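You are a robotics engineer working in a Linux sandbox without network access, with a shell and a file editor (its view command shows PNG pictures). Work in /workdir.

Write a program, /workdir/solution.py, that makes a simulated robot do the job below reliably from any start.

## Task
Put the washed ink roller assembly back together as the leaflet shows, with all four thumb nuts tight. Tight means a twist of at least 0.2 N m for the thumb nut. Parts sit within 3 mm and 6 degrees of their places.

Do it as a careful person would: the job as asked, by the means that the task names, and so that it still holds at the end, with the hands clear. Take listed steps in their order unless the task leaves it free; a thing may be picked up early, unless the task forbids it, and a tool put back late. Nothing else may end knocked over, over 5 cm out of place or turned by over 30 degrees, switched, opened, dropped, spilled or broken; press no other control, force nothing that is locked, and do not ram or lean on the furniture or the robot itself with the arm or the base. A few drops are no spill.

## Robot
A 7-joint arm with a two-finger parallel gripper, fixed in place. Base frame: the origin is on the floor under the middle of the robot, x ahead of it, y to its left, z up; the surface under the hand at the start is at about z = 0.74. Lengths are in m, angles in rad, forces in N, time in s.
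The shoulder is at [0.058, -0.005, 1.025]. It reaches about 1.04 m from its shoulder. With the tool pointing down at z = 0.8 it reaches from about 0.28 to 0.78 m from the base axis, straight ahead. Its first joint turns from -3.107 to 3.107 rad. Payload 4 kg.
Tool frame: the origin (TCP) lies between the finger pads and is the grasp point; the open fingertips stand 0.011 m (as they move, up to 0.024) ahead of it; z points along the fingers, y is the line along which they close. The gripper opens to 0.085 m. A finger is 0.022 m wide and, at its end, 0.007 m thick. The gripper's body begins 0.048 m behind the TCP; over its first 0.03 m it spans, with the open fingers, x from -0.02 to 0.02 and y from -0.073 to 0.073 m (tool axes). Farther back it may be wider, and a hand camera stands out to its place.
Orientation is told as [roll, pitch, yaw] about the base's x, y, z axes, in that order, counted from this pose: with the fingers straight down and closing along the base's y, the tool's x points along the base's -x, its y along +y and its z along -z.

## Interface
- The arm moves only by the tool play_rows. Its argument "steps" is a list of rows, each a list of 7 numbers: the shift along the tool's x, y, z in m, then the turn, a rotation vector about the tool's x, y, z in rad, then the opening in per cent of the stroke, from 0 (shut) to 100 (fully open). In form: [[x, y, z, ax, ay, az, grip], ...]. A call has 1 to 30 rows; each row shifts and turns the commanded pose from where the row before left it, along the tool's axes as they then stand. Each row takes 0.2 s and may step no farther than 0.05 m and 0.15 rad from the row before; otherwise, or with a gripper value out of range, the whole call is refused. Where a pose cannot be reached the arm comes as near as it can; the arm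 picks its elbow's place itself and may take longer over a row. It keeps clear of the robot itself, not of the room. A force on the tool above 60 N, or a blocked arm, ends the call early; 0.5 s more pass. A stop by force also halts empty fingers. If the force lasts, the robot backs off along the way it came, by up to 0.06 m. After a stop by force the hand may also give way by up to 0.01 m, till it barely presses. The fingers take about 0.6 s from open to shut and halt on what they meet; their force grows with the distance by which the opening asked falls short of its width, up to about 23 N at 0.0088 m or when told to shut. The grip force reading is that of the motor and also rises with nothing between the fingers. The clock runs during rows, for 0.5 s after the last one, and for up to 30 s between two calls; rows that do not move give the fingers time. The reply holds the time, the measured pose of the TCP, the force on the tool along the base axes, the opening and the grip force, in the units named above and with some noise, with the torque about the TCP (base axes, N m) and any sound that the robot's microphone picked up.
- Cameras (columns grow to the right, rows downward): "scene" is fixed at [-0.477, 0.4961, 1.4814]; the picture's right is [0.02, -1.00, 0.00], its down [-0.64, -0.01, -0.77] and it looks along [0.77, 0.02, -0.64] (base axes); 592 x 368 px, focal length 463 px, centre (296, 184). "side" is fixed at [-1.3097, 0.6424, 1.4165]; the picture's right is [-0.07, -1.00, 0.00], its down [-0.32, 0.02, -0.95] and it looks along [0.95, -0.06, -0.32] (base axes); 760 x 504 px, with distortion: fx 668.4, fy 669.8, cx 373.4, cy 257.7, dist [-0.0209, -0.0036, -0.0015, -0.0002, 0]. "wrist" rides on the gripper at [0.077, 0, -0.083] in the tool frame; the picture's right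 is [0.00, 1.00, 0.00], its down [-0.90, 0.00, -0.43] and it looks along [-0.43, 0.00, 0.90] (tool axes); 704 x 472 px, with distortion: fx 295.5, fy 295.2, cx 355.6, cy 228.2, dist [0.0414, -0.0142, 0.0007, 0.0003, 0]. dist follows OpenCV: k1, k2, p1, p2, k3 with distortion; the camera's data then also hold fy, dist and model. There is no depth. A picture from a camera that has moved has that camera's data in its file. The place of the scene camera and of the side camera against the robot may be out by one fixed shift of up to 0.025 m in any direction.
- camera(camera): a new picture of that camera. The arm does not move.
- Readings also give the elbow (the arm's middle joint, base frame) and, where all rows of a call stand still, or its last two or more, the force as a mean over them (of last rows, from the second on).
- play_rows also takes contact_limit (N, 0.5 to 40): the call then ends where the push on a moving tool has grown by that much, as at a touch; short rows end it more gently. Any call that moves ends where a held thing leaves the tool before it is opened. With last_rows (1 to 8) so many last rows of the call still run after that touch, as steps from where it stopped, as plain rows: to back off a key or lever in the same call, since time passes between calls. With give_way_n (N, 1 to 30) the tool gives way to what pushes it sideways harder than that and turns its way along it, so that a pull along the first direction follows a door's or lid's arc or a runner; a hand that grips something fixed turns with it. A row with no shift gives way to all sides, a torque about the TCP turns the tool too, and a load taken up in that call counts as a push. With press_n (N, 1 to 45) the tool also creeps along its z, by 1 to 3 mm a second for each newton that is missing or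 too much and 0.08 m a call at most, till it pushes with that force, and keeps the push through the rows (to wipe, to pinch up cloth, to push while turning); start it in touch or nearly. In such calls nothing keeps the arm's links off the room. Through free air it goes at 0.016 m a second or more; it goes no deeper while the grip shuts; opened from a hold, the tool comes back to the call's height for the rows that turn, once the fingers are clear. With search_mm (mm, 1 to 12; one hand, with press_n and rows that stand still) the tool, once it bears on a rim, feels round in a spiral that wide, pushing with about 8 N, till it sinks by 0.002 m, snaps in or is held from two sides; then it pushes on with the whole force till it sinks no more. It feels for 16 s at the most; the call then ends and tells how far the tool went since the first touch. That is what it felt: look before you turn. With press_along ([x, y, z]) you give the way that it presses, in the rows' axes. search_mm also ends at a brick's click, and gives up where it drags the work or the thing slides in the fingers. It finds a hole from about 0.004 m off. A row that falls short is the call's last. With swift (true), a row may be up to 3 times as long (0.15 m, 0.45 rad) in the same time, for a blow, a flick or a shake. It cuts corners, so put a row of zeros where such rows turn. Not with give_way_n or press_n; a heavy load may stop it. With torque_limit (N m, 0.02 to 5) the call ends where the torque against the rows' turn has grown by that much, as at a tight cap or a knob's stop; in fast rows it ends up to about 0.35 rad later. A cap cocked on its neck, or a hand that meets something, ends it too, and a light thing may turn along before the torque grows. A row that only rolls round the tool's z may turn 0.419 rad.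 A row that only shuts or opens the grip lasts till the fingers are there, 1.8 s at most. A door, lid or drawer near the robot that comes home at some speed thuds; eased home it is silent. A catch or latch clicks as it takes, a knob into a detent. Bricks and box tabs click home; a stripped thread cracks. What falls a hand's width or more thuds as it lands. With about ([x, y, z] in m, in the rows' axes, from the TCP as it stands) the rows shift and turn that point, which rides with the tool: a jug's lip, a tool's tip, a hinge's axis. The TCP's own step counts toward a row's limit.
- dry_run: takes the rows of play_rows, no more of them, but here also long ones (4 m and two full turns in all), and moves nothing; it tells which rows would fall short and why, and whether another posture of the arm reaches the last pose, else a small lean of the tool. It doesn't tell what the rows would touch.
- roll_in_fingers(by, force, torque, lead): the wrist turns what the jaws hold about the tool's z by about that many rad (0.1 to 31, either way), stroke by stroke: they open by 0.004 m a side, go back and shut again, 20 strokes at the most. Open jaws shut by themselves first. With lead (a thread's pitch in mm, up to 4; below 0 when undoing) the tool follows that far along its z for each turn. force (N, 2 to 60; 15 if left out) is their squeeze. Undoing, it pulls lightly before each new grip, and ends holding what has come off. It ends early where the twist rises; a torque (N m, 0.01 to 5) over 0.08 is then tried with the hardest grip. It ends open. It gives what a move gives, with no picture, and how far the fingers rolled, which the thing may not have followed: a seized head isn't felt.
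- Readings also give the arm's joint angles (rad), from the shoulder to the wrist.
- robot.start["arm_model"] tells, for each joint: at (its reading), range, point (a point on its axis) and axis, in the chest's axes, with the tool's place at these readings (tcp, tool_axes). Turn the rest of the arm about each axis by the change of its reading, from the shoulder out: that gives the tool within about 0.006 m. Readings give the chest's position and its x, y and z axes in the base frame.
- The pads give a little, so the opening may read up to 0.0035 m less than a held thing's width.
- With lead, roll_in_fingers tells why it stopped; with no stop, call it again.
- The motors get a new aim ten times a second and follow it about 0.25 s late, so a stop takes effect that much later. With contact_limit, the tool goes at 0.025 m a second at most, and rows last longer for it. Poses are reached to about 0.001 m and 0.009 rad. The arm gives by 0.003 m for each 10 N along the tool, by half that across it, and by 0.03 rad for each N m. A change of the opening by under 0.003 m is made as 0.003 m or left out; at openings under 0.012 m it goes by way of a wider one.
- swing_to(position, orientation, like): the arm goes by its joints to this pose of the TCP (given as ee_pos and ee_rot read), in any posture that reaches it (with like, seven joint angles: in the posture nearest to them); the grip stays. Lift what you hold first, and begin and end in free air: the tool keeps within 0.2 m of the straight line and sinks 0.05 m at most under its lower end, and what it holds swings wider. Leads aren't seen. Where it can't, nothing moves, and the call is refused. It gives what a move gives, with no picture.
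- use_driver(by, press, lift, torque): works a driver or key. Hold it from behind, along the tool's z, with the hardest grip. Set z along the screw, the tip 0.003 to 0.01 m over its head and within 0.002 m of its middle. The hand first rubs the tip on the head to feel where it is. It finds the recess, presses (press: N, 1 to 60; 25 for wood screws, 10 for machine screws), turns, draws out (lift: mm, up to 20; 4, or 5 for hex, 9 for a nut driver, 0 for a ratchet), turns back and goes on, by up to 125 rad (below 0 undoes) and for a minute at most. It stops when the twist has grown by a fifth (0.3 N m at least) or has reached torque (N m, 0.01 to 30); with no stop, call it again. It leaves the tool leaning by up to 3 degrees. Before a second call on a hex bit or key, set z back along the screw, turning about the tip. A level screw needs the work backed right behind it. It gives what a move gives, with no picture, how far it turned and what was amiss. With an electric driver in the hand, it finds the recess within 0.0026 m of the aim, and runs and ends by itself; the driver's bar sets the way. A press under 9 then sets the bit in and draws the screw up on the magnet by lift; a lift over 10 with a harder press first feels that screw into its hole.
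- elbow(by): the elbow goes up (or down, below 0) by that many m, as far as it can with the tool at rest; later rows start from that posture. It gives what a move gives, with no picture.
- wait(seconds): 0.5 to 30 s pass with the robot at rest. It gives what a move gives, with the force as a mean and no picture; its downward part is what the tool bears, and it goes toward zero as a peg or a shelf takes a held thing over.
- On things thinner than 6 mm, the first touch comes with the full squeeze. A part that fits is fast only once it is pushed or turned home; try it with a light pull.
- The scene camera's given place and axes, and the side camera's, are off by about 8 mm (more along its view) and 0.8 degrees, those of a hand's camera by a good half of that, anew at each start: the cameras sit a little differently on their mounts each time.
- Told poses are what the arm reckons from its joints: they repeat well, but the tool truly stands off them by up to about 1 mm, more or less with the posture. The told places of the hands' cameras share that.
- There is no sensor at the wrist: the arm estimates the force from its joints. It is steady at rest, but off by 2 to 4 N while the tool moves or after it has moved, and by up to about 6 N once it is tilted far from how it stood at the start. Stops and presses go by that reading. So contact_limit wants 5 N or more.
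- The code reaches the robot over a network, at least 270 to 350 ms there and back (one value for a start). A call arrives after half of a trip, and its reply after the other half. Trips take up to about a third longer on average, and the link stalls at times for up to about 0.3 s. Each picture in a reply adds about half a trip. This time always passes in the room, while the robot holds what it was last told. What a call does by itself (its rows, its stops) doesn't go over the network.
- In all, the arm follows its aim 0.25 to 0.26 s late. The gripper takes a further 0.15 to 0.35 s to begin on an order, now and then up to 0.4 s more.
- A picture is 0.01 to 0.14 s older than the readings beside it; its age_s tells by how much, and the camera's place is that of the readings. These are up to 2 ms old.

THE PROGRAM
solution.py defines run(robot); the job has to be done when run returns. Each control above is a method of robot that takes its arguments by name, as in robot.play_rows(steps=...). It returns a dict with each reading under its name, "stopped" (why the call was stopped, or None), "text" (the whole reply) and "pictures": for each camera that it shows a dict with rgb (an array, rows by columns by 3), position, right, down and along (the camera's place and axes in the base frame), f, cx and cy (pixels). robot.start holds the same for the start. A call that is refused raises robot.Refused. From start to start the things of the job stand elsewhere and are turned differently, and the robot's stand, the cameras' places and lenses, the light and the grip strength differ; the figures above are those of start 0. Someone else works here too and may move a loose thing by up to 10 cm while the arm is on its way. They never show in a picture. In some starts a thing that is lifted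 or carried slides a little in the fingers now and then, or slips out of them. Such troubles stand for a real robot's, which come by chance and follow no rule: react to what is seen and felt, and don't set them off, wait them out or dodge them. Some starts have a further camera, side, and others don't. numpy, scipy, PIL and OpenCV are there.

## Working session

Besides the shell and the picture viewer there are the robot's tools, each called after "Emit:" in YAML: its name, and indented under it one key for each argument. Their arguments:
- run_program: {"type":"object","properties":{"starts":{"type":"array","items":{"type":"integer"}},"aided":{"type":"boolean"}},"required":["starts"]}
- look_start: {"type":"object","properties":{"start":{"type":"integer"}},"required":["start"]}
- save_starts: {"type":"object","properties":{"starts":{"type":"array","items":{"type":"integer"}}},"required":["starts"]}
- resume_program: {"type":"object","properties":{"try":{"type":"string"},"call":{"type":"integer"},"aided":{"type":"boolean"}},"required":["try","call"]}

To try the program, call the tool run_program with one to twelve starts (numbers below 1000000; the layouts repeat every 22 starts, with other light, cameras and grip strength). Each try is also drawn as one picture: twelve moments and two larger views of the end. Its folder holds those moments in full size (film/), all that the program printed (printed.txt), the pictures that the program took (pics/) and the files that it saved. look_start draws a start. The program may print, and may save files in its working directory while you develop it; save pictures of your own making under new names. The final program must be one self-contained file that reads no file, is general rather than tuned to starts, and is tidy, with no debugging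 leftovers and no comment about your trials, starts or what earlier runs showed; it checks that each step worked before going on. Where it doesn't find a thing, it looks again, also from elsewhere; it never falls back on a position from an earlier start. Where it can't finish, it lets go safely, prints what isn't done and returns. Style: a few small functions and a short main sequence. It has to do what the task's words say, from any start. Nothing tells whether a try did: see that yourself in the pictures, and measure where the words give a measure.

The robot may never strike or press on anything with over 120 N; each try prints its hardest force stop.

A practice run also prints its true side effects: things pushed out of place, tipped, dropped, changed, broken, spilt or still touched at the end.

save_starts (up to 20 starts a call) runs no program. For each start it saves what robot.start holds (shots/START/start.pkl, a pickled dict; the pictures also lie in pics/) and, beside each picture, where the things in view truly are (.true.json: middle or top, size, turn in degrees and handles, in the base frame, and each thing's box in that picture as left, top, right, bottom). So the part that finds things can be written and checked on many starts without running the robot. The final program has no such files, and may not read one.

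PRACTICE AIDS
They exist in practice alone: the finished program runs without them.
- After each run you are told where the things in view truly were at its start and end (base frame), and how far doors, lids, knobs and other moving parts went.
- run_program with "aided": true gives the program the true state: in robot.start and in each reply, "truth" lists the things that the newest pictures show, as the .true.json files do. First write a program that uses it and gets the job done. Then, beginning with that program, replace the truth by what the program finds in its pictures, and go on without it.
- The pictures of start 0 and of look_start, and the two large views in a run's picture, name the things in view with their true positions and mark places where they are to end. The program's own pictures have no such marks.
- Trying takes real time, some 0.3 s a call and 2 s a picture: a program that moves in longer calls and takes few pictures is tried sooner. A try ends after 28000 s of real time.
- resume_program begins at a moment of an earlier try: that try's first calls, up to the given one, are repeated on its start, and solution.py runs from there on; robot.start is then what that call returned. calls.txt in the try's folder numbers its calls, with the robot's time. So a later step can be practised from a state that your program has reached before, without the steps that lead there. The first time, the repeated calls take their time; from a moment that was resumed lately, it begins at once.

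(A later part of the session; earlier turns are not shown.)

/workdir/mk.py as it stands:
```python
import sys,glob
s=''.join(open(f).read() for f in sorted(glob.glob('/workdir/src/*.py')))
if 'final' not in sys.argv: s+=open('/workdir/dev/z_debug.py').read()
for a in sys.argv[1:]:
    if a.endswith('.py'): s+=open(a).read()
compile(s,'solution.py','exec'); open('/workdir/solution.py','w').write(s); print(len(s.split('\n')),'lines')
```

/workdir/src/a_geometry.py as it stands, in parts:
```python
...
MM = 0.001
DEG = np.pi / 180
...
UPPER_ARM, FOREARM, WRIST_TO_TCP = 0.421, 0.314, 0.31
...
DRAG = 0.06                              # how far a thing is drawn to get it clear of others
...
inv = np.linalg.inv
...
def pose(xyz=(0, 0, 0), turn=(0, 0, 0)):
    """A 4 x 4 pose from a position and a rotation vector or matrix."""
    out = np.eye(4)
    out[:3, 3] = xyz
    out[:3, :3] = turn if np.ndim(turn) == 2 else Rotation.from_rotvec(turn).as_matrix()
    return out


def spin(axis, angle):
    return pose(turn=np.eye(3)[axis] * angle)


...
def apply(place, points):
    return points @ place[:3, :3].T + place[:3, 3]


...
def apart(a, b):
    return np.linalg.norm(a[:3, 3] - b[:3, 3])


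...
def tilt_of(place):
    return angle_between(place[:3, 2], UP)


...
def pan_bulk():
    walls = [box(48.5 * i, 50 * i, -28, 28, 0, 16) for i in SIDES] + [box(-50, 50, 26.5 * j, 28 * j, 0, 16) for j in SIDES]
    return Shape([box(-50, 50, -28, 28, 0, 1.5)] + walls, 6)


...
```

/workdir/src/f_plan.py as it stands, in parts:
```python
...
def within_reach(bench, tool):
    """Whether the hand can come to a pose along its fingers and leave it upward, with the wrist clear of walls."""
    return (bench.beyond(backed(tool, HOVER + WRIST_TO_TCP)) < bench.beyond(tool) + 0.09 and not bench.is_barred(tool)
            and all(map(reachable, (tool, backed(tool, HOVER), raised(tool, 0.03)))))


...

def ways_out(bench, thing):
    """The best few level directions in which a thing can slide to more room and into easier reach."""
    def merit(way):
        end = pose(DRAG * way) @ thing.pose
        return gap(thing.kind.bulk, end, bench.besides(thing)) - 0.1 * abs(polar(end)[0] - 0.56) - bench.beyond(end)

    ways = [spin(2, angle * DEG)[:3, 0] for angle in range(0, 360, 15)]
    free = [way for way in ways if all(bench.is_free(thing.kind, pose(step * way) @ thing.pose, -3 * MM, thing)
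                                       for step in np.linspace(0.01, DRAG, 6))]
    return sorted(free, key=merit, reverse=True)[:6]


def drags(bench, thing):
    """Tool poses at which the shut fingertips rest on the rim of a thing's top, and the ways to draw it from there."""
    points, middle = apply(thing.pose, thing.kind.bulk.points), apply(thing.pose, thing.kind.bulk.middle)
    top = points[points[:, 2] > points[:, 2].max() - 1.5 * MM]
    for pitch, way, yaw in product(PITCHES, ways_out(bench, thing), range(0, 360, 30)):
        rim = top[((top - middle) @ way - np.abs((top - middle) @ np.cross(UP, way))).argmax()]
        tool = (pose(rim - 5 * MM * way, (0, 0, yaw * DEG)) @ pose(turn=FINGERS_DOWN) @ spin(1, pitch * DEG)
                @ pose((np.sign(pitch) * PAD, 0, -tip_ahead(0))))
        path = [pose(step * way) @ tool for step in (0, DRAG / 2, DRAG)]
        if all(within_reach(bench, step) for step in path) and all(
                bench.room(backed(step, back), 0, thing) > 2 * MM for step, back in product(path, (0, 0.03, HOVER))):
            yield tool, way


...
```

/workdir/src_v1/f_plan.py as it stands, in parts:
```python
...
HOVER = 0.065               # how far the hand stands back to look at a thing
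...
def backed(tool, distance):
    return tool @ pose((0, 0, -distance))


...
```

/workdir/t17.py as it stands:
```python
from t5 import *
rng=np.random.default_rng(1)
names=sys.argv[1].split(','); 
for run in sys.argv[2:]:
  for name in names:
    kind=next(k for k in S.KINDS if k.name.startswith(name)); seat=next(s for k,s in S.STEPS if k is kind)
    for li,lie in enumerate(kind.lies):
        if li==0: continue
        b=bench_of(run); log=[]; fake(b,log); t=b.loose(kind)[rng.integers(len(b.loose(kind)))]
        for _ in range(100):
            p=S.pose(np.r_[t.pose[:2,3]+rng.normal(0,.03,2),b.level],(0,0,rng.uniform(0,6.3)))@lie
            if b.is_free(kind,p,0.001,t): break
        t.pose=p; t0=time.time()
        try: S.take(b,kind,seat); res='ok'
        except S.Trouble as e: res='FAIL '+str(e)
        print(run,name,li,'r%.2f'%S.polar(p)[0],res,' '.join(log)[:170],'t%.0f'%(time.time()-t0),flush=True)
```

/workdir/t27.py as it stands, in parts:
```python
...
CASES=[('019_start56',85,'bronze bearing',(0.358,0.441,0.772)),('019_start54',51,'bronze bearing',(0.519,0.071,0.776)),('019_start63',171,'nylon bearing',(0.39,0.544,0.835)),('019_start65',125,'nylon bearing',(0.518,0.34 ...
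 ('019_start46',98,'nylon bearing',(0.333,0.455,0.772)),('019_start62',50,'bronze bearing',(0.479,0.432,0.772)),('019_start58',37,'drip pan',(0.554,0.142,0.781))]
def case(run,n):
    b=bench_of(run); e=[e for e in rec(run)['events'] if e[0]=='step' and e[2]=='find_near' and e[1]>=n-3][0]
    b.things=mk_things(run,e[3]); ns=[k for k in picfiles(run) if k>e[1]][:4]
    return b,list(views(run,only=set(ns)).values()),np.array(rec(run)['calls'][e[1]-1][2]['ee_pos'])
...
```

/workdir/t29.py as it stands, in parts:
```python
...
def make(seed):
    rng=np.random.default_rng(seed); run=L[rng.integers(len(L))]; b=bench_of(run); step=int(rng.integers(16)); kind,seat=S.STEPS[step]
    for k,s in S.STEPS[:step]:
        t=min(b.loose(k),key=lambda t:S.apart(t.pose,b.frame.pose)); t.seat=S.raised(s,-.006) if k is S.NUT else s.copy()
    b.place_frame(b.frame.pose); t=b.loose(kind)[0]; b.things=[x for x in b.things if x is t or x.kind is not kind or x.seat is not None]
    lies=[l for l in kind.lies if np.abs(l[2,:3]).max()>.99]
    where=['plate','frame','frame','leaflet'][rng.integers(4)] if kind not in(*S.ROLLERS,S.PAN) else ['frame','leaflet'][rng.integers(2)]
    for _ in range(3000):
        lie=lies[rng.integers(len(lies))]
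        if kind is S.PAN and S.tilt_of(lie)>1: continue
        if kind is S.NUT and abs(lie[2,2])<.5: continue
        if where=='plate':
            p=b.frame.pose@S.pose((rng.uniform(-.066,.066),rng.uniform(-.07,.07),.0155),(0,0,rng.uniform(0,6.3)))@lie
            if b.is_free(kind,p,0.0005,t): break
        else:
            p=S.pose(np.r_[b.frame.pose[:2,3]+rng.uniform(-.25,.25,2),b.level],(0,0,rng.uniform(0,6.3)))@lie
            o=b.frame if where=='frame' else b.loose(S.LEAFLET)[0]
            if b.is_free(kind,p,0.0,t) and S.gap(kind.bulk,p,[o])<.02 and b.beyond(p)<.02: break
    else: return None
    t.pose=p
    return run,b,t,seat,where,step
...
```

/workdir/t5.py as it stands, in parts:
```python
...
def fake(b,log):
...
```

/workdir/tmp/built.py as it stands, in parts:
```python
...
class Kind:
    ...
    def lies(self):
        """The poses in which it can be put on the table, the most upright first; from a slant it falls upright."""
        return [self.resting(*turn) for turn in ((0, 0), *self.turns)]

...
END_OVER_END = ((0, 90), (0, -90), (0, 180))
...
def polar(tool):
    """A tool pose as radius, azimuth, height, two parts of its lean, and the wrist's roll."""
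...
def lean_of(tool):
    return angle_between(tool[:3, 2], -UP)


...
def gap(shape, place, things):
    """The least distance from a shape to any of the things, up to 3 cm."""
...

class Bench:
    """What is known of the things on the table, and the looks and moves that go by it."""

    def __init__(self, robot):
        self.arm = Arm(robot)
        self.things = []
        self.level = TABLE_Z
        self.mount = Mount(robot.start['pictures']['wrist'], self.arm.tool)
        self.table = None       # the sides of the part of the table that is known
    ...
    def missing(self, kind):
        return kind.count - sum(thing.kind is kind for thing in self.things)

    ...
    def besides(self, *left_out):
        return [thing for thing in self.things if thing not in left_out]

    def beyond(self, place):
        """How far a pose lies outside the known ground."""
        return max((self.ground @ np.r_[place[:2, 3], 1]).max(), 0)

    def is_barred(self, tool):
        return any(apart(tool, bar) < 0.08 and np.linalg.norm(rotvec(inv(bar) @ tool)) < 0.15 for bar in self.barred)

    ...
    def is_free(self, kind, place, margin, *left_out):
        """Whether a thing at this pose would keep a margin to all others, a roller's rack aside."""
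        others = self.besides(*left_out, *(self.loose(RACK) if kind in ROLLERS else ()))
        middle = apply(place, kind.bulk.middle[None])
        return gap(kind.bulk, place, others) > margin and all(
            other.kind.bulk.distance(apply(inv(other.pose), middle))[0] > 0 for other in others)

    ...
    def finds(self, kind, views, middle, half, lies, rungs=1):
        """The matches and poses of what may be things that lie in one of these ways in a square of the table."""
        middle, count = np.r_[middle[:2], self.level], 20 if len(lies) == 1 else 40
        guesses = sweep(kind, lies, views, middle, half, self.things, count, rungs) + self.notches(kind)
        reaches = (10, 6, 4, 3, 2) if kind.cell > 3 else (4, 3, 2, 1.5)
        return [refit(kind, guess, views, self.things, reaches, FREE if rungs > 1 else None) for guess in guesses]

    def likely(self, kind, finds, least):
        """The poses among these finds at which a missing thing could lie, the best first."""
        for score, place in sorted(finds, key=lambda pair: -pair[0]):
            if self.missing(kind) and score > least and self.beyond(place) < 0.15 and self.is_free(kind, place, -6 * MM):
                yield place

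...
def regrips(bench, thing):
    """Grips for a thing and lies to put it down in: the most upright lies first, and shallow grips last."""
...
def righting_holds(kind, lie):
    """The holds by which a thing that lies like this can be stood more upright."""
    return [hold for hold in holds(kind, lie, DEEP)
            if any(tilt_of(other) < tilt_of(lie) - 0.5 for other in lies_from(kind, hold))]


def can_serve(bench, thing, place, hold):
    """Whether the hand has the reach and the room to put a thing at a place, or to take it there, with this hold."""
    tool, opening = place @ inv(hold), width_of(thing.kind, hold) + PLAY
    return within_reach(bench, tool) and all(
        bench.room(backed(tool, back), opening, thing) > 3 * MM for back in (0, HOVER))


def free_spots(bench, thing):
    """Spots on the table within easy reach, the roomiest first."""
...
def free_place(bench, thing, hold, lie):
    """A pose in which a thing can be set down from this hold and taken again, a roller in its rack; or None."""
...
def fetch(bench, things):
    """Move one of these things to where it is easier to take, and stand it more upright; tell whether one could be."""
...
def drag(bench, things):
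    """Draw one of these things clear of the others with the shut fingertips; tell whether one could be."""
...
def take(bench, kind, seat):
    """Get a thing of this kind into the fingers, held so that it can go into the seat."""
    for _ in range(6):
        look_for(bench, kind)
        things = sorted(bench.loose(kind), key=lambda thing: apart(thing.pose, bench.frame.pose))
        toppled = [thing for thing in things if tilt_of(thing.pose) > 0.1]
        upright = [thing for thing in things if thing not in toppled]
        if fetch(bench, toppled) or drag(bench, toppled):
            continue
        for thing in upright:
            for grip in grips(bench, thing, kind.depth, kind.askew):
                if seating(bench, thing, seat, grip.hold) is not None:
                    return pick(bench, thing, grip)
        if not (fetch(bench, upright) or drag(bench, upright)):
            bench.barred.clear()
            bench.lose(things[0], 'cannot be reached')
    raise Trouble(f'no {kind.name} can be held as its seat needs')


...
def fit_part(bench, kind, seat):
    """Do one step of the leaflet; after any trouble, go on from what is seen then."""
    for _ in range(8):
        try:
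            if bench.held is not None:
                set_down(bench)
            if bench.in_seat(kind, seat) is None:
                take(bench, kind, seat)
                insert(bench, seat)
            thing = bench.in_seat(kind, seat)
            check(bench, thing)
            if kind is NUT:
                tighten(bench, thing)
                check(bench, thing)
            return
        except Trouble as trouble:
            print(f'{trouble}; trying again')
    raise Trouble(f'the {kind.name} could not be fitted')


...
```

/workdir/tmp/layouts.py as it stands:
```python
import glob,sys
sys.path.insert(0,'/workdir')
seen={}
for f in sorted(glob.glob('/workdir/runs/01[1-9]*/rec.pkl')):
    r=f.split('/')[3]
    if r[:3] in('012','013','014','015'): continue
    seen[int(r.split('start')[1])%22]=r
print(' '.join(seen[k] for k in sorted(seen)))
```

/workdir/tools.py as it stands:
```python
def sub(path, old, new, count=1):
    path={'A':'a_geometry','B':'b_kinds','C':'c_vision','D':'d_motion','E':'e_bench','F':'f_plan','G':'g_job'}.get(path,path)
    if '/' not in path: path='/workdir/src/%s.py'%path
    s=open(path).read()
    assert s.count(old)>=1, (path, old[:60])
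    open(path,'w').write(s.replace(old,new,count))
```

```bash
cd /workdir; cat > t30.py <<'E'
from t29 import *
run,b,t,seat,where,step=make(int(sys.argv[1])); log=[]; fake(b,log)
if 'drag' in sys.argv: S.drag(b,[t])
S.fetch(b,[t]); print(log)
for grip,lie in S.regrips(b,t):
    p=S.free_place(b,t,grip.hold,lie); print('lean %.0f'%np.degrees(S.lean_of(grip.tool)),'lie %.0f'%np.degrees(S.tilt_of(lie)),'lean then %.0f'%np.degrees(S.lean_of(lie@S.inv(grip.hold))),p is not None, len(S.righting_holds(t.kind,lie)))
print([ (round(np.degrees(S.lean_of(t.pose@S.inv(h)))), S.can_serve(b,t,t.pose,h)) for h in S.righting_holds(t.kind,t.kind.lies[-1])])
print([(round(S.polar(S.pose(s))[0],2),round(np.degrees(S.polar(S.pose(s))[1]-b.azimuth))) for s in S.free_spots(b,t)])
E
python t30.py 50 & python t30.py 77 drag > tmp/q2.txt; wait; cat tmp/q2.txt
```

```text
['thu:0', '[r0.43->r0.42 tilt180 lean0]']
lean 56 lie 90 lean then 34 False 4
lean 0 lie 180 lean then 0 True 6
lean 0 lie 180 lean then 0 True 6
lean 10 lie 180 lean then 10 True 6
lean 10 lie 180 lean then 10 True 6
lean 56 lie 90 lean then 34 False 4
lean 45 lie 90 lean then 45 False 4
lean 45 lie 90 lean then 45 False 4
lean 0 lie 180 lean then 0 True 6
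lean 0 lie 180 lean then 0 True 6
lean 10 lie 180 lean then 10 True 6
lean 10 lie 180 lean then 10 True 6
lean 45 lie 90 lean then 45 False 4
lean 56 lie 90 lean then 34 False 4
lean 45 lie 90 lean then 45 False 4
lean 0 lie 180 lean then 0 True 6
lean 0 lie 180 lean then 0 True 6
lean 10 lie 180 lean then 10 True 6
lean 10 lie 180 lean then 10 True 6
[(45, False), (45, np.False_), (56, False), (56, np.False_), (56, np.False_), (56, True)]
[(np.float64(0.42), 33), (np.float64(0.42), 36), (np.float64(0.42), 30), (np.float64(0.45), 33), (np.float64(0.45), 30), (np.float64(0.45), 36), (np.float64(0.42), 27), (np.float64(0.45), 27), (np.float64(0.45), 39), (np.float64(0.48), 33), (np.float64(0.48), 30), (np.float64(0.48), 36), (np.float64(0.42), 24), (np.float64(0.45), 24), (np.float64(0.48), 27), (np.float64(0.48), 39), (np.float64(0.51), 33), (np.float64(0.48), 24), (np.float64(0.51), 30), (np.float64(0.51), 36), (np.float64(0.51), 27), (np.float64(0.51), 39), (np.float64(0.51), 24), (np.float64(0.54), 33)]
['drag:0', 'thu:0', '[r0.54->r0.66 tilt180 lean0]']
lean 56 lie 90 lean then 34 False 4
lean 0 lie 180 lean then 0 True 6
lean 0 lie 180 lean then 0 True 6
lean 10 lie 180 lean then 10 True 6
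lean 10 lie 180 lean then 10 True 6
lean 56 lie 90 lean then 34 False 4
lean 45 lie 90 lean then 45 False 4
lean 0 lie 180 lean then 0 True 6
lean 0 lie 180 lean then 0 True 6
lean 10 lie 180 lean then 10 True 6
lean 10 lie 180 lean then 10 True 6
lean 45 lie 90 lean then 45 False 4
lean 56 lie 90 lean then 34 False 4
lean 0 lie 180 lean then 0 True 6
lean 0 lie 180 lean then 0 True 6
lean 10 lie 180 lean then 10 True 6
lean 10 lie 180 lean then 10 True 6
[(45, False), (45, False), (56, False), (56, False), (56, True), (56, False)]
[(np.float64(0.66), -33), (np.float64(0.66), -36), (np.float64(0.66), -39), (np.float64(0.66), -30), (np.float64(0.66), -42), (np.float64(0.66), -45), (np.float64(0.63), -54), (np.float64(0.6), -57), (np.float64(0.63), -57), (np.float64(0.57), -57), (np.float64(0.63), -33), (np.float64(0.57), -60), (np.float64(0.63), -30), (np.float64(0.54), -60), (np.float64(0.51), -60), (np.float64(0.48), -63), (np.float64(0.63), -36), (np.float64(0.54), -57), (np.float64(0.6), -54), (np.float64(0.6), 9), (np.float64(0.54), 12), (np.float64(0.57), 12), (np.float64(0.6), 12), (np.float64(0.42), 15)]
```

```bash
cd /workdir; python - <<'E'
from tools import sub
sub('F',"product(np.arange(0.42, 0.69, 0.03), range(-66, 54, 3))]","product(np.arange(0.42, 0.69, 0.04), range(-66, 54, 4))]")
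sub('F',"    return spots[np.argsort(-merit)[:24]]","    return spots[np.argsort(-merit)[:64]]")
E
(python t29.py only 50 77 134 5 21 > tmp/q1.txt 2>&1 & python t29.py only 9 120 28 31 > tmp/q2.txt 2>&1; wait); cat tmp/q1.txt tmp/q2.txt | cut -c1-220; grep -n "def lies" -A4 src/b_kinds.py | head; python t30.py 50 | head -22
```

```text
50 61 12 thu frame tilt180 [   0 -100    7] r0.43 ok thu:0 [r0.43->r0.42 tilt180 lean0] thu:56 [r0.42->r0.62 tilt90 lean34] thu:45 [r0.62->r0.62 tilt30 lean15] thu t4
77 1 12 thu frame tilt180 [-130  -81    7] r0.58 ok drag:0 thu:0 [r0.54->r0.42 tilt180 lean0] thu:56 [r0.42->r0.42 tilt90 lean34] thu:56 [r0.42->r0.42 tilt0 lean3 t5
134 61 15 thu frame tilt180 [-77 -90   7] r0.43 ok drag:32 thu:0 [r0.40->r0.42 tilt180 lean0] thu:56 [r0.42->r0.62 tilt90 lean34] thu:45 [r0.62->r0.62 tilt30 lea t7
5 59 12 thu plate tilt180 [ 23 -61  23] r0.57 ok drag:0 thu:10 [r0.52->r0.46 tilt180 lean10] thu:56 [r0.46->r0.46 tilt90 lean34] thu:56 [r0.46->r0.46 tilt0 lea t7
21 52 12 thu frame tilt180 [-52  94   7] r0.42 ok drag:0 thu:0 [r0.39->r0.54 tilt180 lean0] thu:56 [r0.54->r0.54 tilt90 lean34] thu:56 [r0.54->r0.54 tilt0 lean3 t6
9 54 13 thu leaflet tilt180 [113 -88   7] r0.59 FAIL  nut cannot be reached drag:0 t7
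120 52 13 thu plate tilt180 [  2 -58  22] r0.57 FAIL  nut cannot be reached drag:0 drag:0 drag:10 drag:0 drag:10 t20
28 59 13 thu plate tilt180 [ 35 -65  22] r0.57 ok drag:0 thu:0 [r0.51->r0.46 tilt180 lean0] thu:56 [r0.46->r0.46 tilt90 lean34] thu:45 [r0.46->r0.46 tilt30 lean t7
31 56 14 thu frame tilt180 [-30 -94   7] r0.67 ok drag:0 thu:0 [r0.70->r0.66 tilt180 lean0] thu:56 [r0.66->r0.62 tilt90 lean34] thu:45 [r0.62->r0.62 tilt30 lean t4
30:    def lies(self):
31-        """The poses in which it can be put on the table, the most upright first; from a slant it falls upright."""
32-        return [self.resting(*turn) for turn in ((0, 0), *self.turns)]
33-
34-    @cached_property
['thu:0', '[r0.43->r0.42 tilt180 lean0]']
lean 56 lie 90 lean then 34 True 4
lean 0 lie 180 lean then 0 True 6
lean 0 lie 180 lean then 0 True 6
lean 10 lie 180 lean then 10 True 6
lean 10 lie 180 lean then 10 True 6
lean 56 lie 90 lean then 34 True 4
lean 45 lie 90 lean then 45 True 4
lean 45 lie 90 lean then 45 True 4
lean 0 lie 180 lean then 0 True 6
lean 0 lie 180 lean then 0 True 6
lean 10 lie 180 lean then 10 True 6
lean 10 lie 180 lean then 10 True 6
lean 45 lie 90 lean then 45 True 4
lean 56 lie 90 lean then 34 True 4
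lean 45 lie 90 lean then 45 True 4
lean 0 lie 180 lean then 0 True 6
lean 0 lie 180 lean then 0 True 6
lean 10 lie 180 lean then 10 True 6
lean 10 lie 180 lean then 10 True 6
[(45, False), (45, np.False_), (56, False), (56, np.False_), (56, np.False_), (56, True)]
[(np.float64(0.42), 34), (np.float64(0.42), 30), (np.float64(0.46), 34), (np.float64(0.46), 30), (np.float64(0.46), 38), (np.float64(0.42), 26), (np.float64(0.46), 26), (np.float64(0.5), 34), (np.float64(0.5), 30), (np.float64(0.5), 38), (np.float64(0.46), 22), (np.float64(0.5), 26), (np.float64(0.54), 34), (np.float64(0.54), 30), (np.float64(0.54), 38), (np.float64(0.5), 22), (np.float64(0.54), 26), (np.float64(0.54), 22), (np.float64(0.58), 34), (np.float64(0.58), 30), (np.float64(0.58), 38), (np.float64(0.58), 26), (np.float64(0.58), 22), (np.float64(0.62), 34), (np.float64(0.62), 30), (np.float64(0.62), 38), (np.float64(0.62), 26), (np.float64(0.42), 22), (np.float64(0.62), 22), (np.float64(0.66), 34), (np.float64(0.66), 30), (np.float64(0.66), 38), (np.float64(0.66), 26), (np.float64(0.66), 22), (np.float64(0.58), -46), (np.float64(0.62), -46), (np.float64(0.66), -42), (np.float64(0.66), 18), (np.float64(0.62), -42), (np.float64(0.62), 18), (np.float64(0.58), 18), (np.float64(0.42), -10), (np.float64(0.42), -14), (np.float64(0.54), -46), (np.float64(0.54), 18), (np.float64(0.5), 18), (np.float64(0.58), -14), (np.float64(0.66), 14), (np.float64(0.62), -14), (np.float64(0.46), 18), (np.float64(0.42), 18), (np.float64(0.42), -6), (np.float64(0.66), -14), (np.float64(0.58), -42), (np.float64(0.54), -14), (np.float64(0.66), 10), (np.float64(0.42), -2), (np.float64(0.62), -10), (np.float64(0.66), -38), (np.float64(0.42), -34), (np.float64(0.66), -10), (np.float64(0.66), 6), (np.float64(0.62), 14), (np.float64(0.42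), 2)]
```

```bash
cd /workdir; python - <<'E'
from tools import sub
sub('E','''    def beyond(self, place):
        """How far a pose lies outside the known ground."""
        return max((self.ground @ np.r_[place[:2, 3], 1]).max(), 0)

''','')
sub('E','''class Bench:''','''def beyond(sides, place):
    """How far a pose lies outside a convex outline on the table."""
    return max((sides @ np.r_[place[:2, 3], 1]).max(), 0)


class Bench:''')
sub('E','''            if self.missing(kind) and score > least and self.beyond(place) < 0.15 and self.is_free(kind, place, -6 * MM):
''','''            if (self.missing(kind) and score > least and beyond(self.ground, place) < 0.15
                    and self.is_free(kind, place, -6 * MM)):
''')
sub('F','''    return (bench.beyond(backed(tool, HOVER + WRIST_TO_TCP)) < bench.beyond(tool) + 0.09 and not bench.is_barred(tool)
''','''    wrist = backed(tool, HOVER + WRIST_TO_TCP)
    return (beyond(bench.ground, wrist) < beyond(bench.ground, tool) + 0.09 and not bench.is_barred(tool)
''')
s=open('/workdir/src/f_plan.py').read()
a=s.index("def ways_out("); b=s.index("def drags(")
s=s[:a]+'''def ways_out(bench, thing):
    """The best few level directions in which a thing can slide to more room and easier reach, and stay on the table."""
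    kind, found = thing.kind, []
    for way in (spin(2, angle * DEG)[:3, 0] for angle in range(0, 360, 15)):
        *path, end = (pose(step * way) @ thing.pose for step in np.linspace(0.01, DRAG, 6))
        if beyond(bench.table, end) <= max(beyond(bench.table, thing.pose), 0.02) and all(
                bench.is_free(kind, place, -3 * MM, thing) for place in (*path, end)):
            found.append((0.1 * abs(polar(end)[0] - 0.56) - gap(kind.bulk, end, bench.besides(thing)), way))
    return [way for _, way in sorted(found, key=lambda pair: pair[0])[:6]]


'''+s[b:]
open('/workdir/src/f_plan.py','w').write(s)
sub('G',"    for _ in range(6):\n        look_for","    for _ in range(8):\n        look_for")
s=open('/workdir/t29.py').read().replace("b.beyond(p)<.02","S.beyond(b.ground,p)<.02"); open('/workdir/t29.py','w').write(s)
E
cat > t31.py <<'E'
from t27 import *
for run,n,name,c in CASES[int(sys.argv[1]):int(sys.argv[2])]:
    b,V,p=case(run,n); k=K[name]; c=np.array(c); spot=np.r_[p[:2],b.level]; t0=time.time()
    F=b.finds(k,V,spot,.16,k.lies); tags=['T']*len(F)
    for tag,lies in zip('ULA',(k.lies[:1],k.lies,k.leanings)):
        f=b.finds(k,V,spot,.12,lies,16); F+=f; tags+=[tag]*len(f)
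    out=[];tried=[]
    for q in b.likely(k,F,S.LIKELY):
        i=next(i for i,x in enumerate(F) if x[1] is q)
        if all(S.apart(q,o)>.03 for o in tried): tried.append(q); out.append('%s %.2f e%.0f tilt%.0f'%(tags[i],F[i][0],1000*np.linalg.norm(S.apply(q,k.bulk.middle)-c),np.degrees(S.tilt_of(q))))
    print(run,name,' | '.join(out[:4]),'t%.0f'%(time.time()-t0),flush=True)
E
(python t31.py 0 3 > tmp/q1.txt 2>&1 & python t31.py 3 7 > tmp/q2.txt 2>&1; wait); cat tmp/q1.txt tmp/q2.txt | cut -c1-220
```

```text
019_start56 bronze bearing U 0.48 e1 tilt1 | L 0.41 e1 tilt180 t65
019_start54 bronze bearing U 0.51 e1 tilt0 | L 0.45 e1 tilt180 t68
019_start63 nylon bearing U 0.66 e0 tilt3 | L 0.36 e169 tilt88 | L 0.33 e113 tilt90 | L 0.31 e99 tilt96 t64
019_start65 nylon bearing A 0.34 e124 tilt94 | U 0.32 e3 tilt4 t57
019_start46 nylon bearing U 0.61 e1 tilt0 | A 0.36 e76 tilt104 | A 0.35 e133 tilt96 t61
019_start62 bronze bearing U 0.56 e1 tilt1 | L 0.48 e1 tilt179 t69
019_start58 drip pan A 0.34 e5 tilt116 | A 0.31 e105 tilt77 t38
```

```bash
cd /workdir; python - <<'E'
from tools import sub
sub('B',"""pan_bulk(), 'grey', 2.5, turns=END_OVER_END, rolls""","""pan_bulk(), 'grey', 2.5, turns=(*SLANTED, *ON_EDGE, *END_OVER_END), rolls""")
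sub('B',"END_OVER_END = ((0, 90), (0, -90), (0, 180))","SLANTED, ON_EDGE, END_OVER_END = ((50, 0), (-50, 0)), ((90, 0), (-90, 0)), ((0, 90), (0, -90), (0, 180))")
sub('B',"turns=((90, 0), (-90, 0), *END_OVER_END)","turns=(*ON_EDGE, *END_OVER_END)")
sub('B',"turns=((50, 0), (-50, 0), (90, 0))","turns=(*SLANTED, (90, 0))")
E
python t17.py dri 019_start58 019_start60 2>&1 | cut -c1-200; python mk.py; rm -rf src_v5; cp -r src src_v5
```

```text
019_start58 dri 1 r0.46 ok dri:40 [r0.46->r0.46 tilt50 lean40] dri:10 t1
019_start58 dri 2 r0.42 ok dri:40 [r0.42->r0.46 tilt50 lean40] dri:10 t1
019_start58 dri 3 r0.44 ok dri:0 [r0.44->r0.46 tilt50 lean40] dri:10 t0
019_start58 dri 4 r0.46 ok dri:0 [r0.46->r0.46 tilt50 lean40] dri:10 t0
019_start58 dri 5 r0.43 ok dri:45 [r0.43->r0.46 tilt0 lean45] dri:0 t1
019_start58 dri 6 r0.46 ok dri:45 [r0.46->r0.46 tilt0 lean45] dri:0 t1
019_start58 dri 7 r0.43 ok dri:32 [r0.43->r0.46 tilt90 lean58] dri:45 [r0.46->r0.46 tilt0 lean45] dri:0 t2
019_start60 dri 1 r0.40 ok dri:44 [r0.40->r0.42 tilt50 lean44] dri:0 t1
019_start60 dri 2 r0.28 ok dri:40 [r0.28->r0.43 tilt50 lean40] dri:0 t0
019_start60 dri 3 r0.37 ok dri:0 [r0.37->r0.43 tilt50 lean40] dri:0 t0
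019_start60 dri 4 r0.42 ok dri:0 [r0.42->r0.43 tilt50 lean40] dri:0 t0
019_start60 dri 5 r0.41 ok dri:45 [r0.41->r0.42 tilt0 lean45] dri:0 t1
019_start60 dri 6 r0.37 ok dri:45 [r0.37->r0.42 tilt0 lean45] dri:0 t1
019_start60 dri 7 r0.38 ok dri:20 [r0.38->r0.42 tilt90 lean70] dri:45 [r0.42->r0.42 tilt0 lean45] dri:0 t2
1706 lines
```

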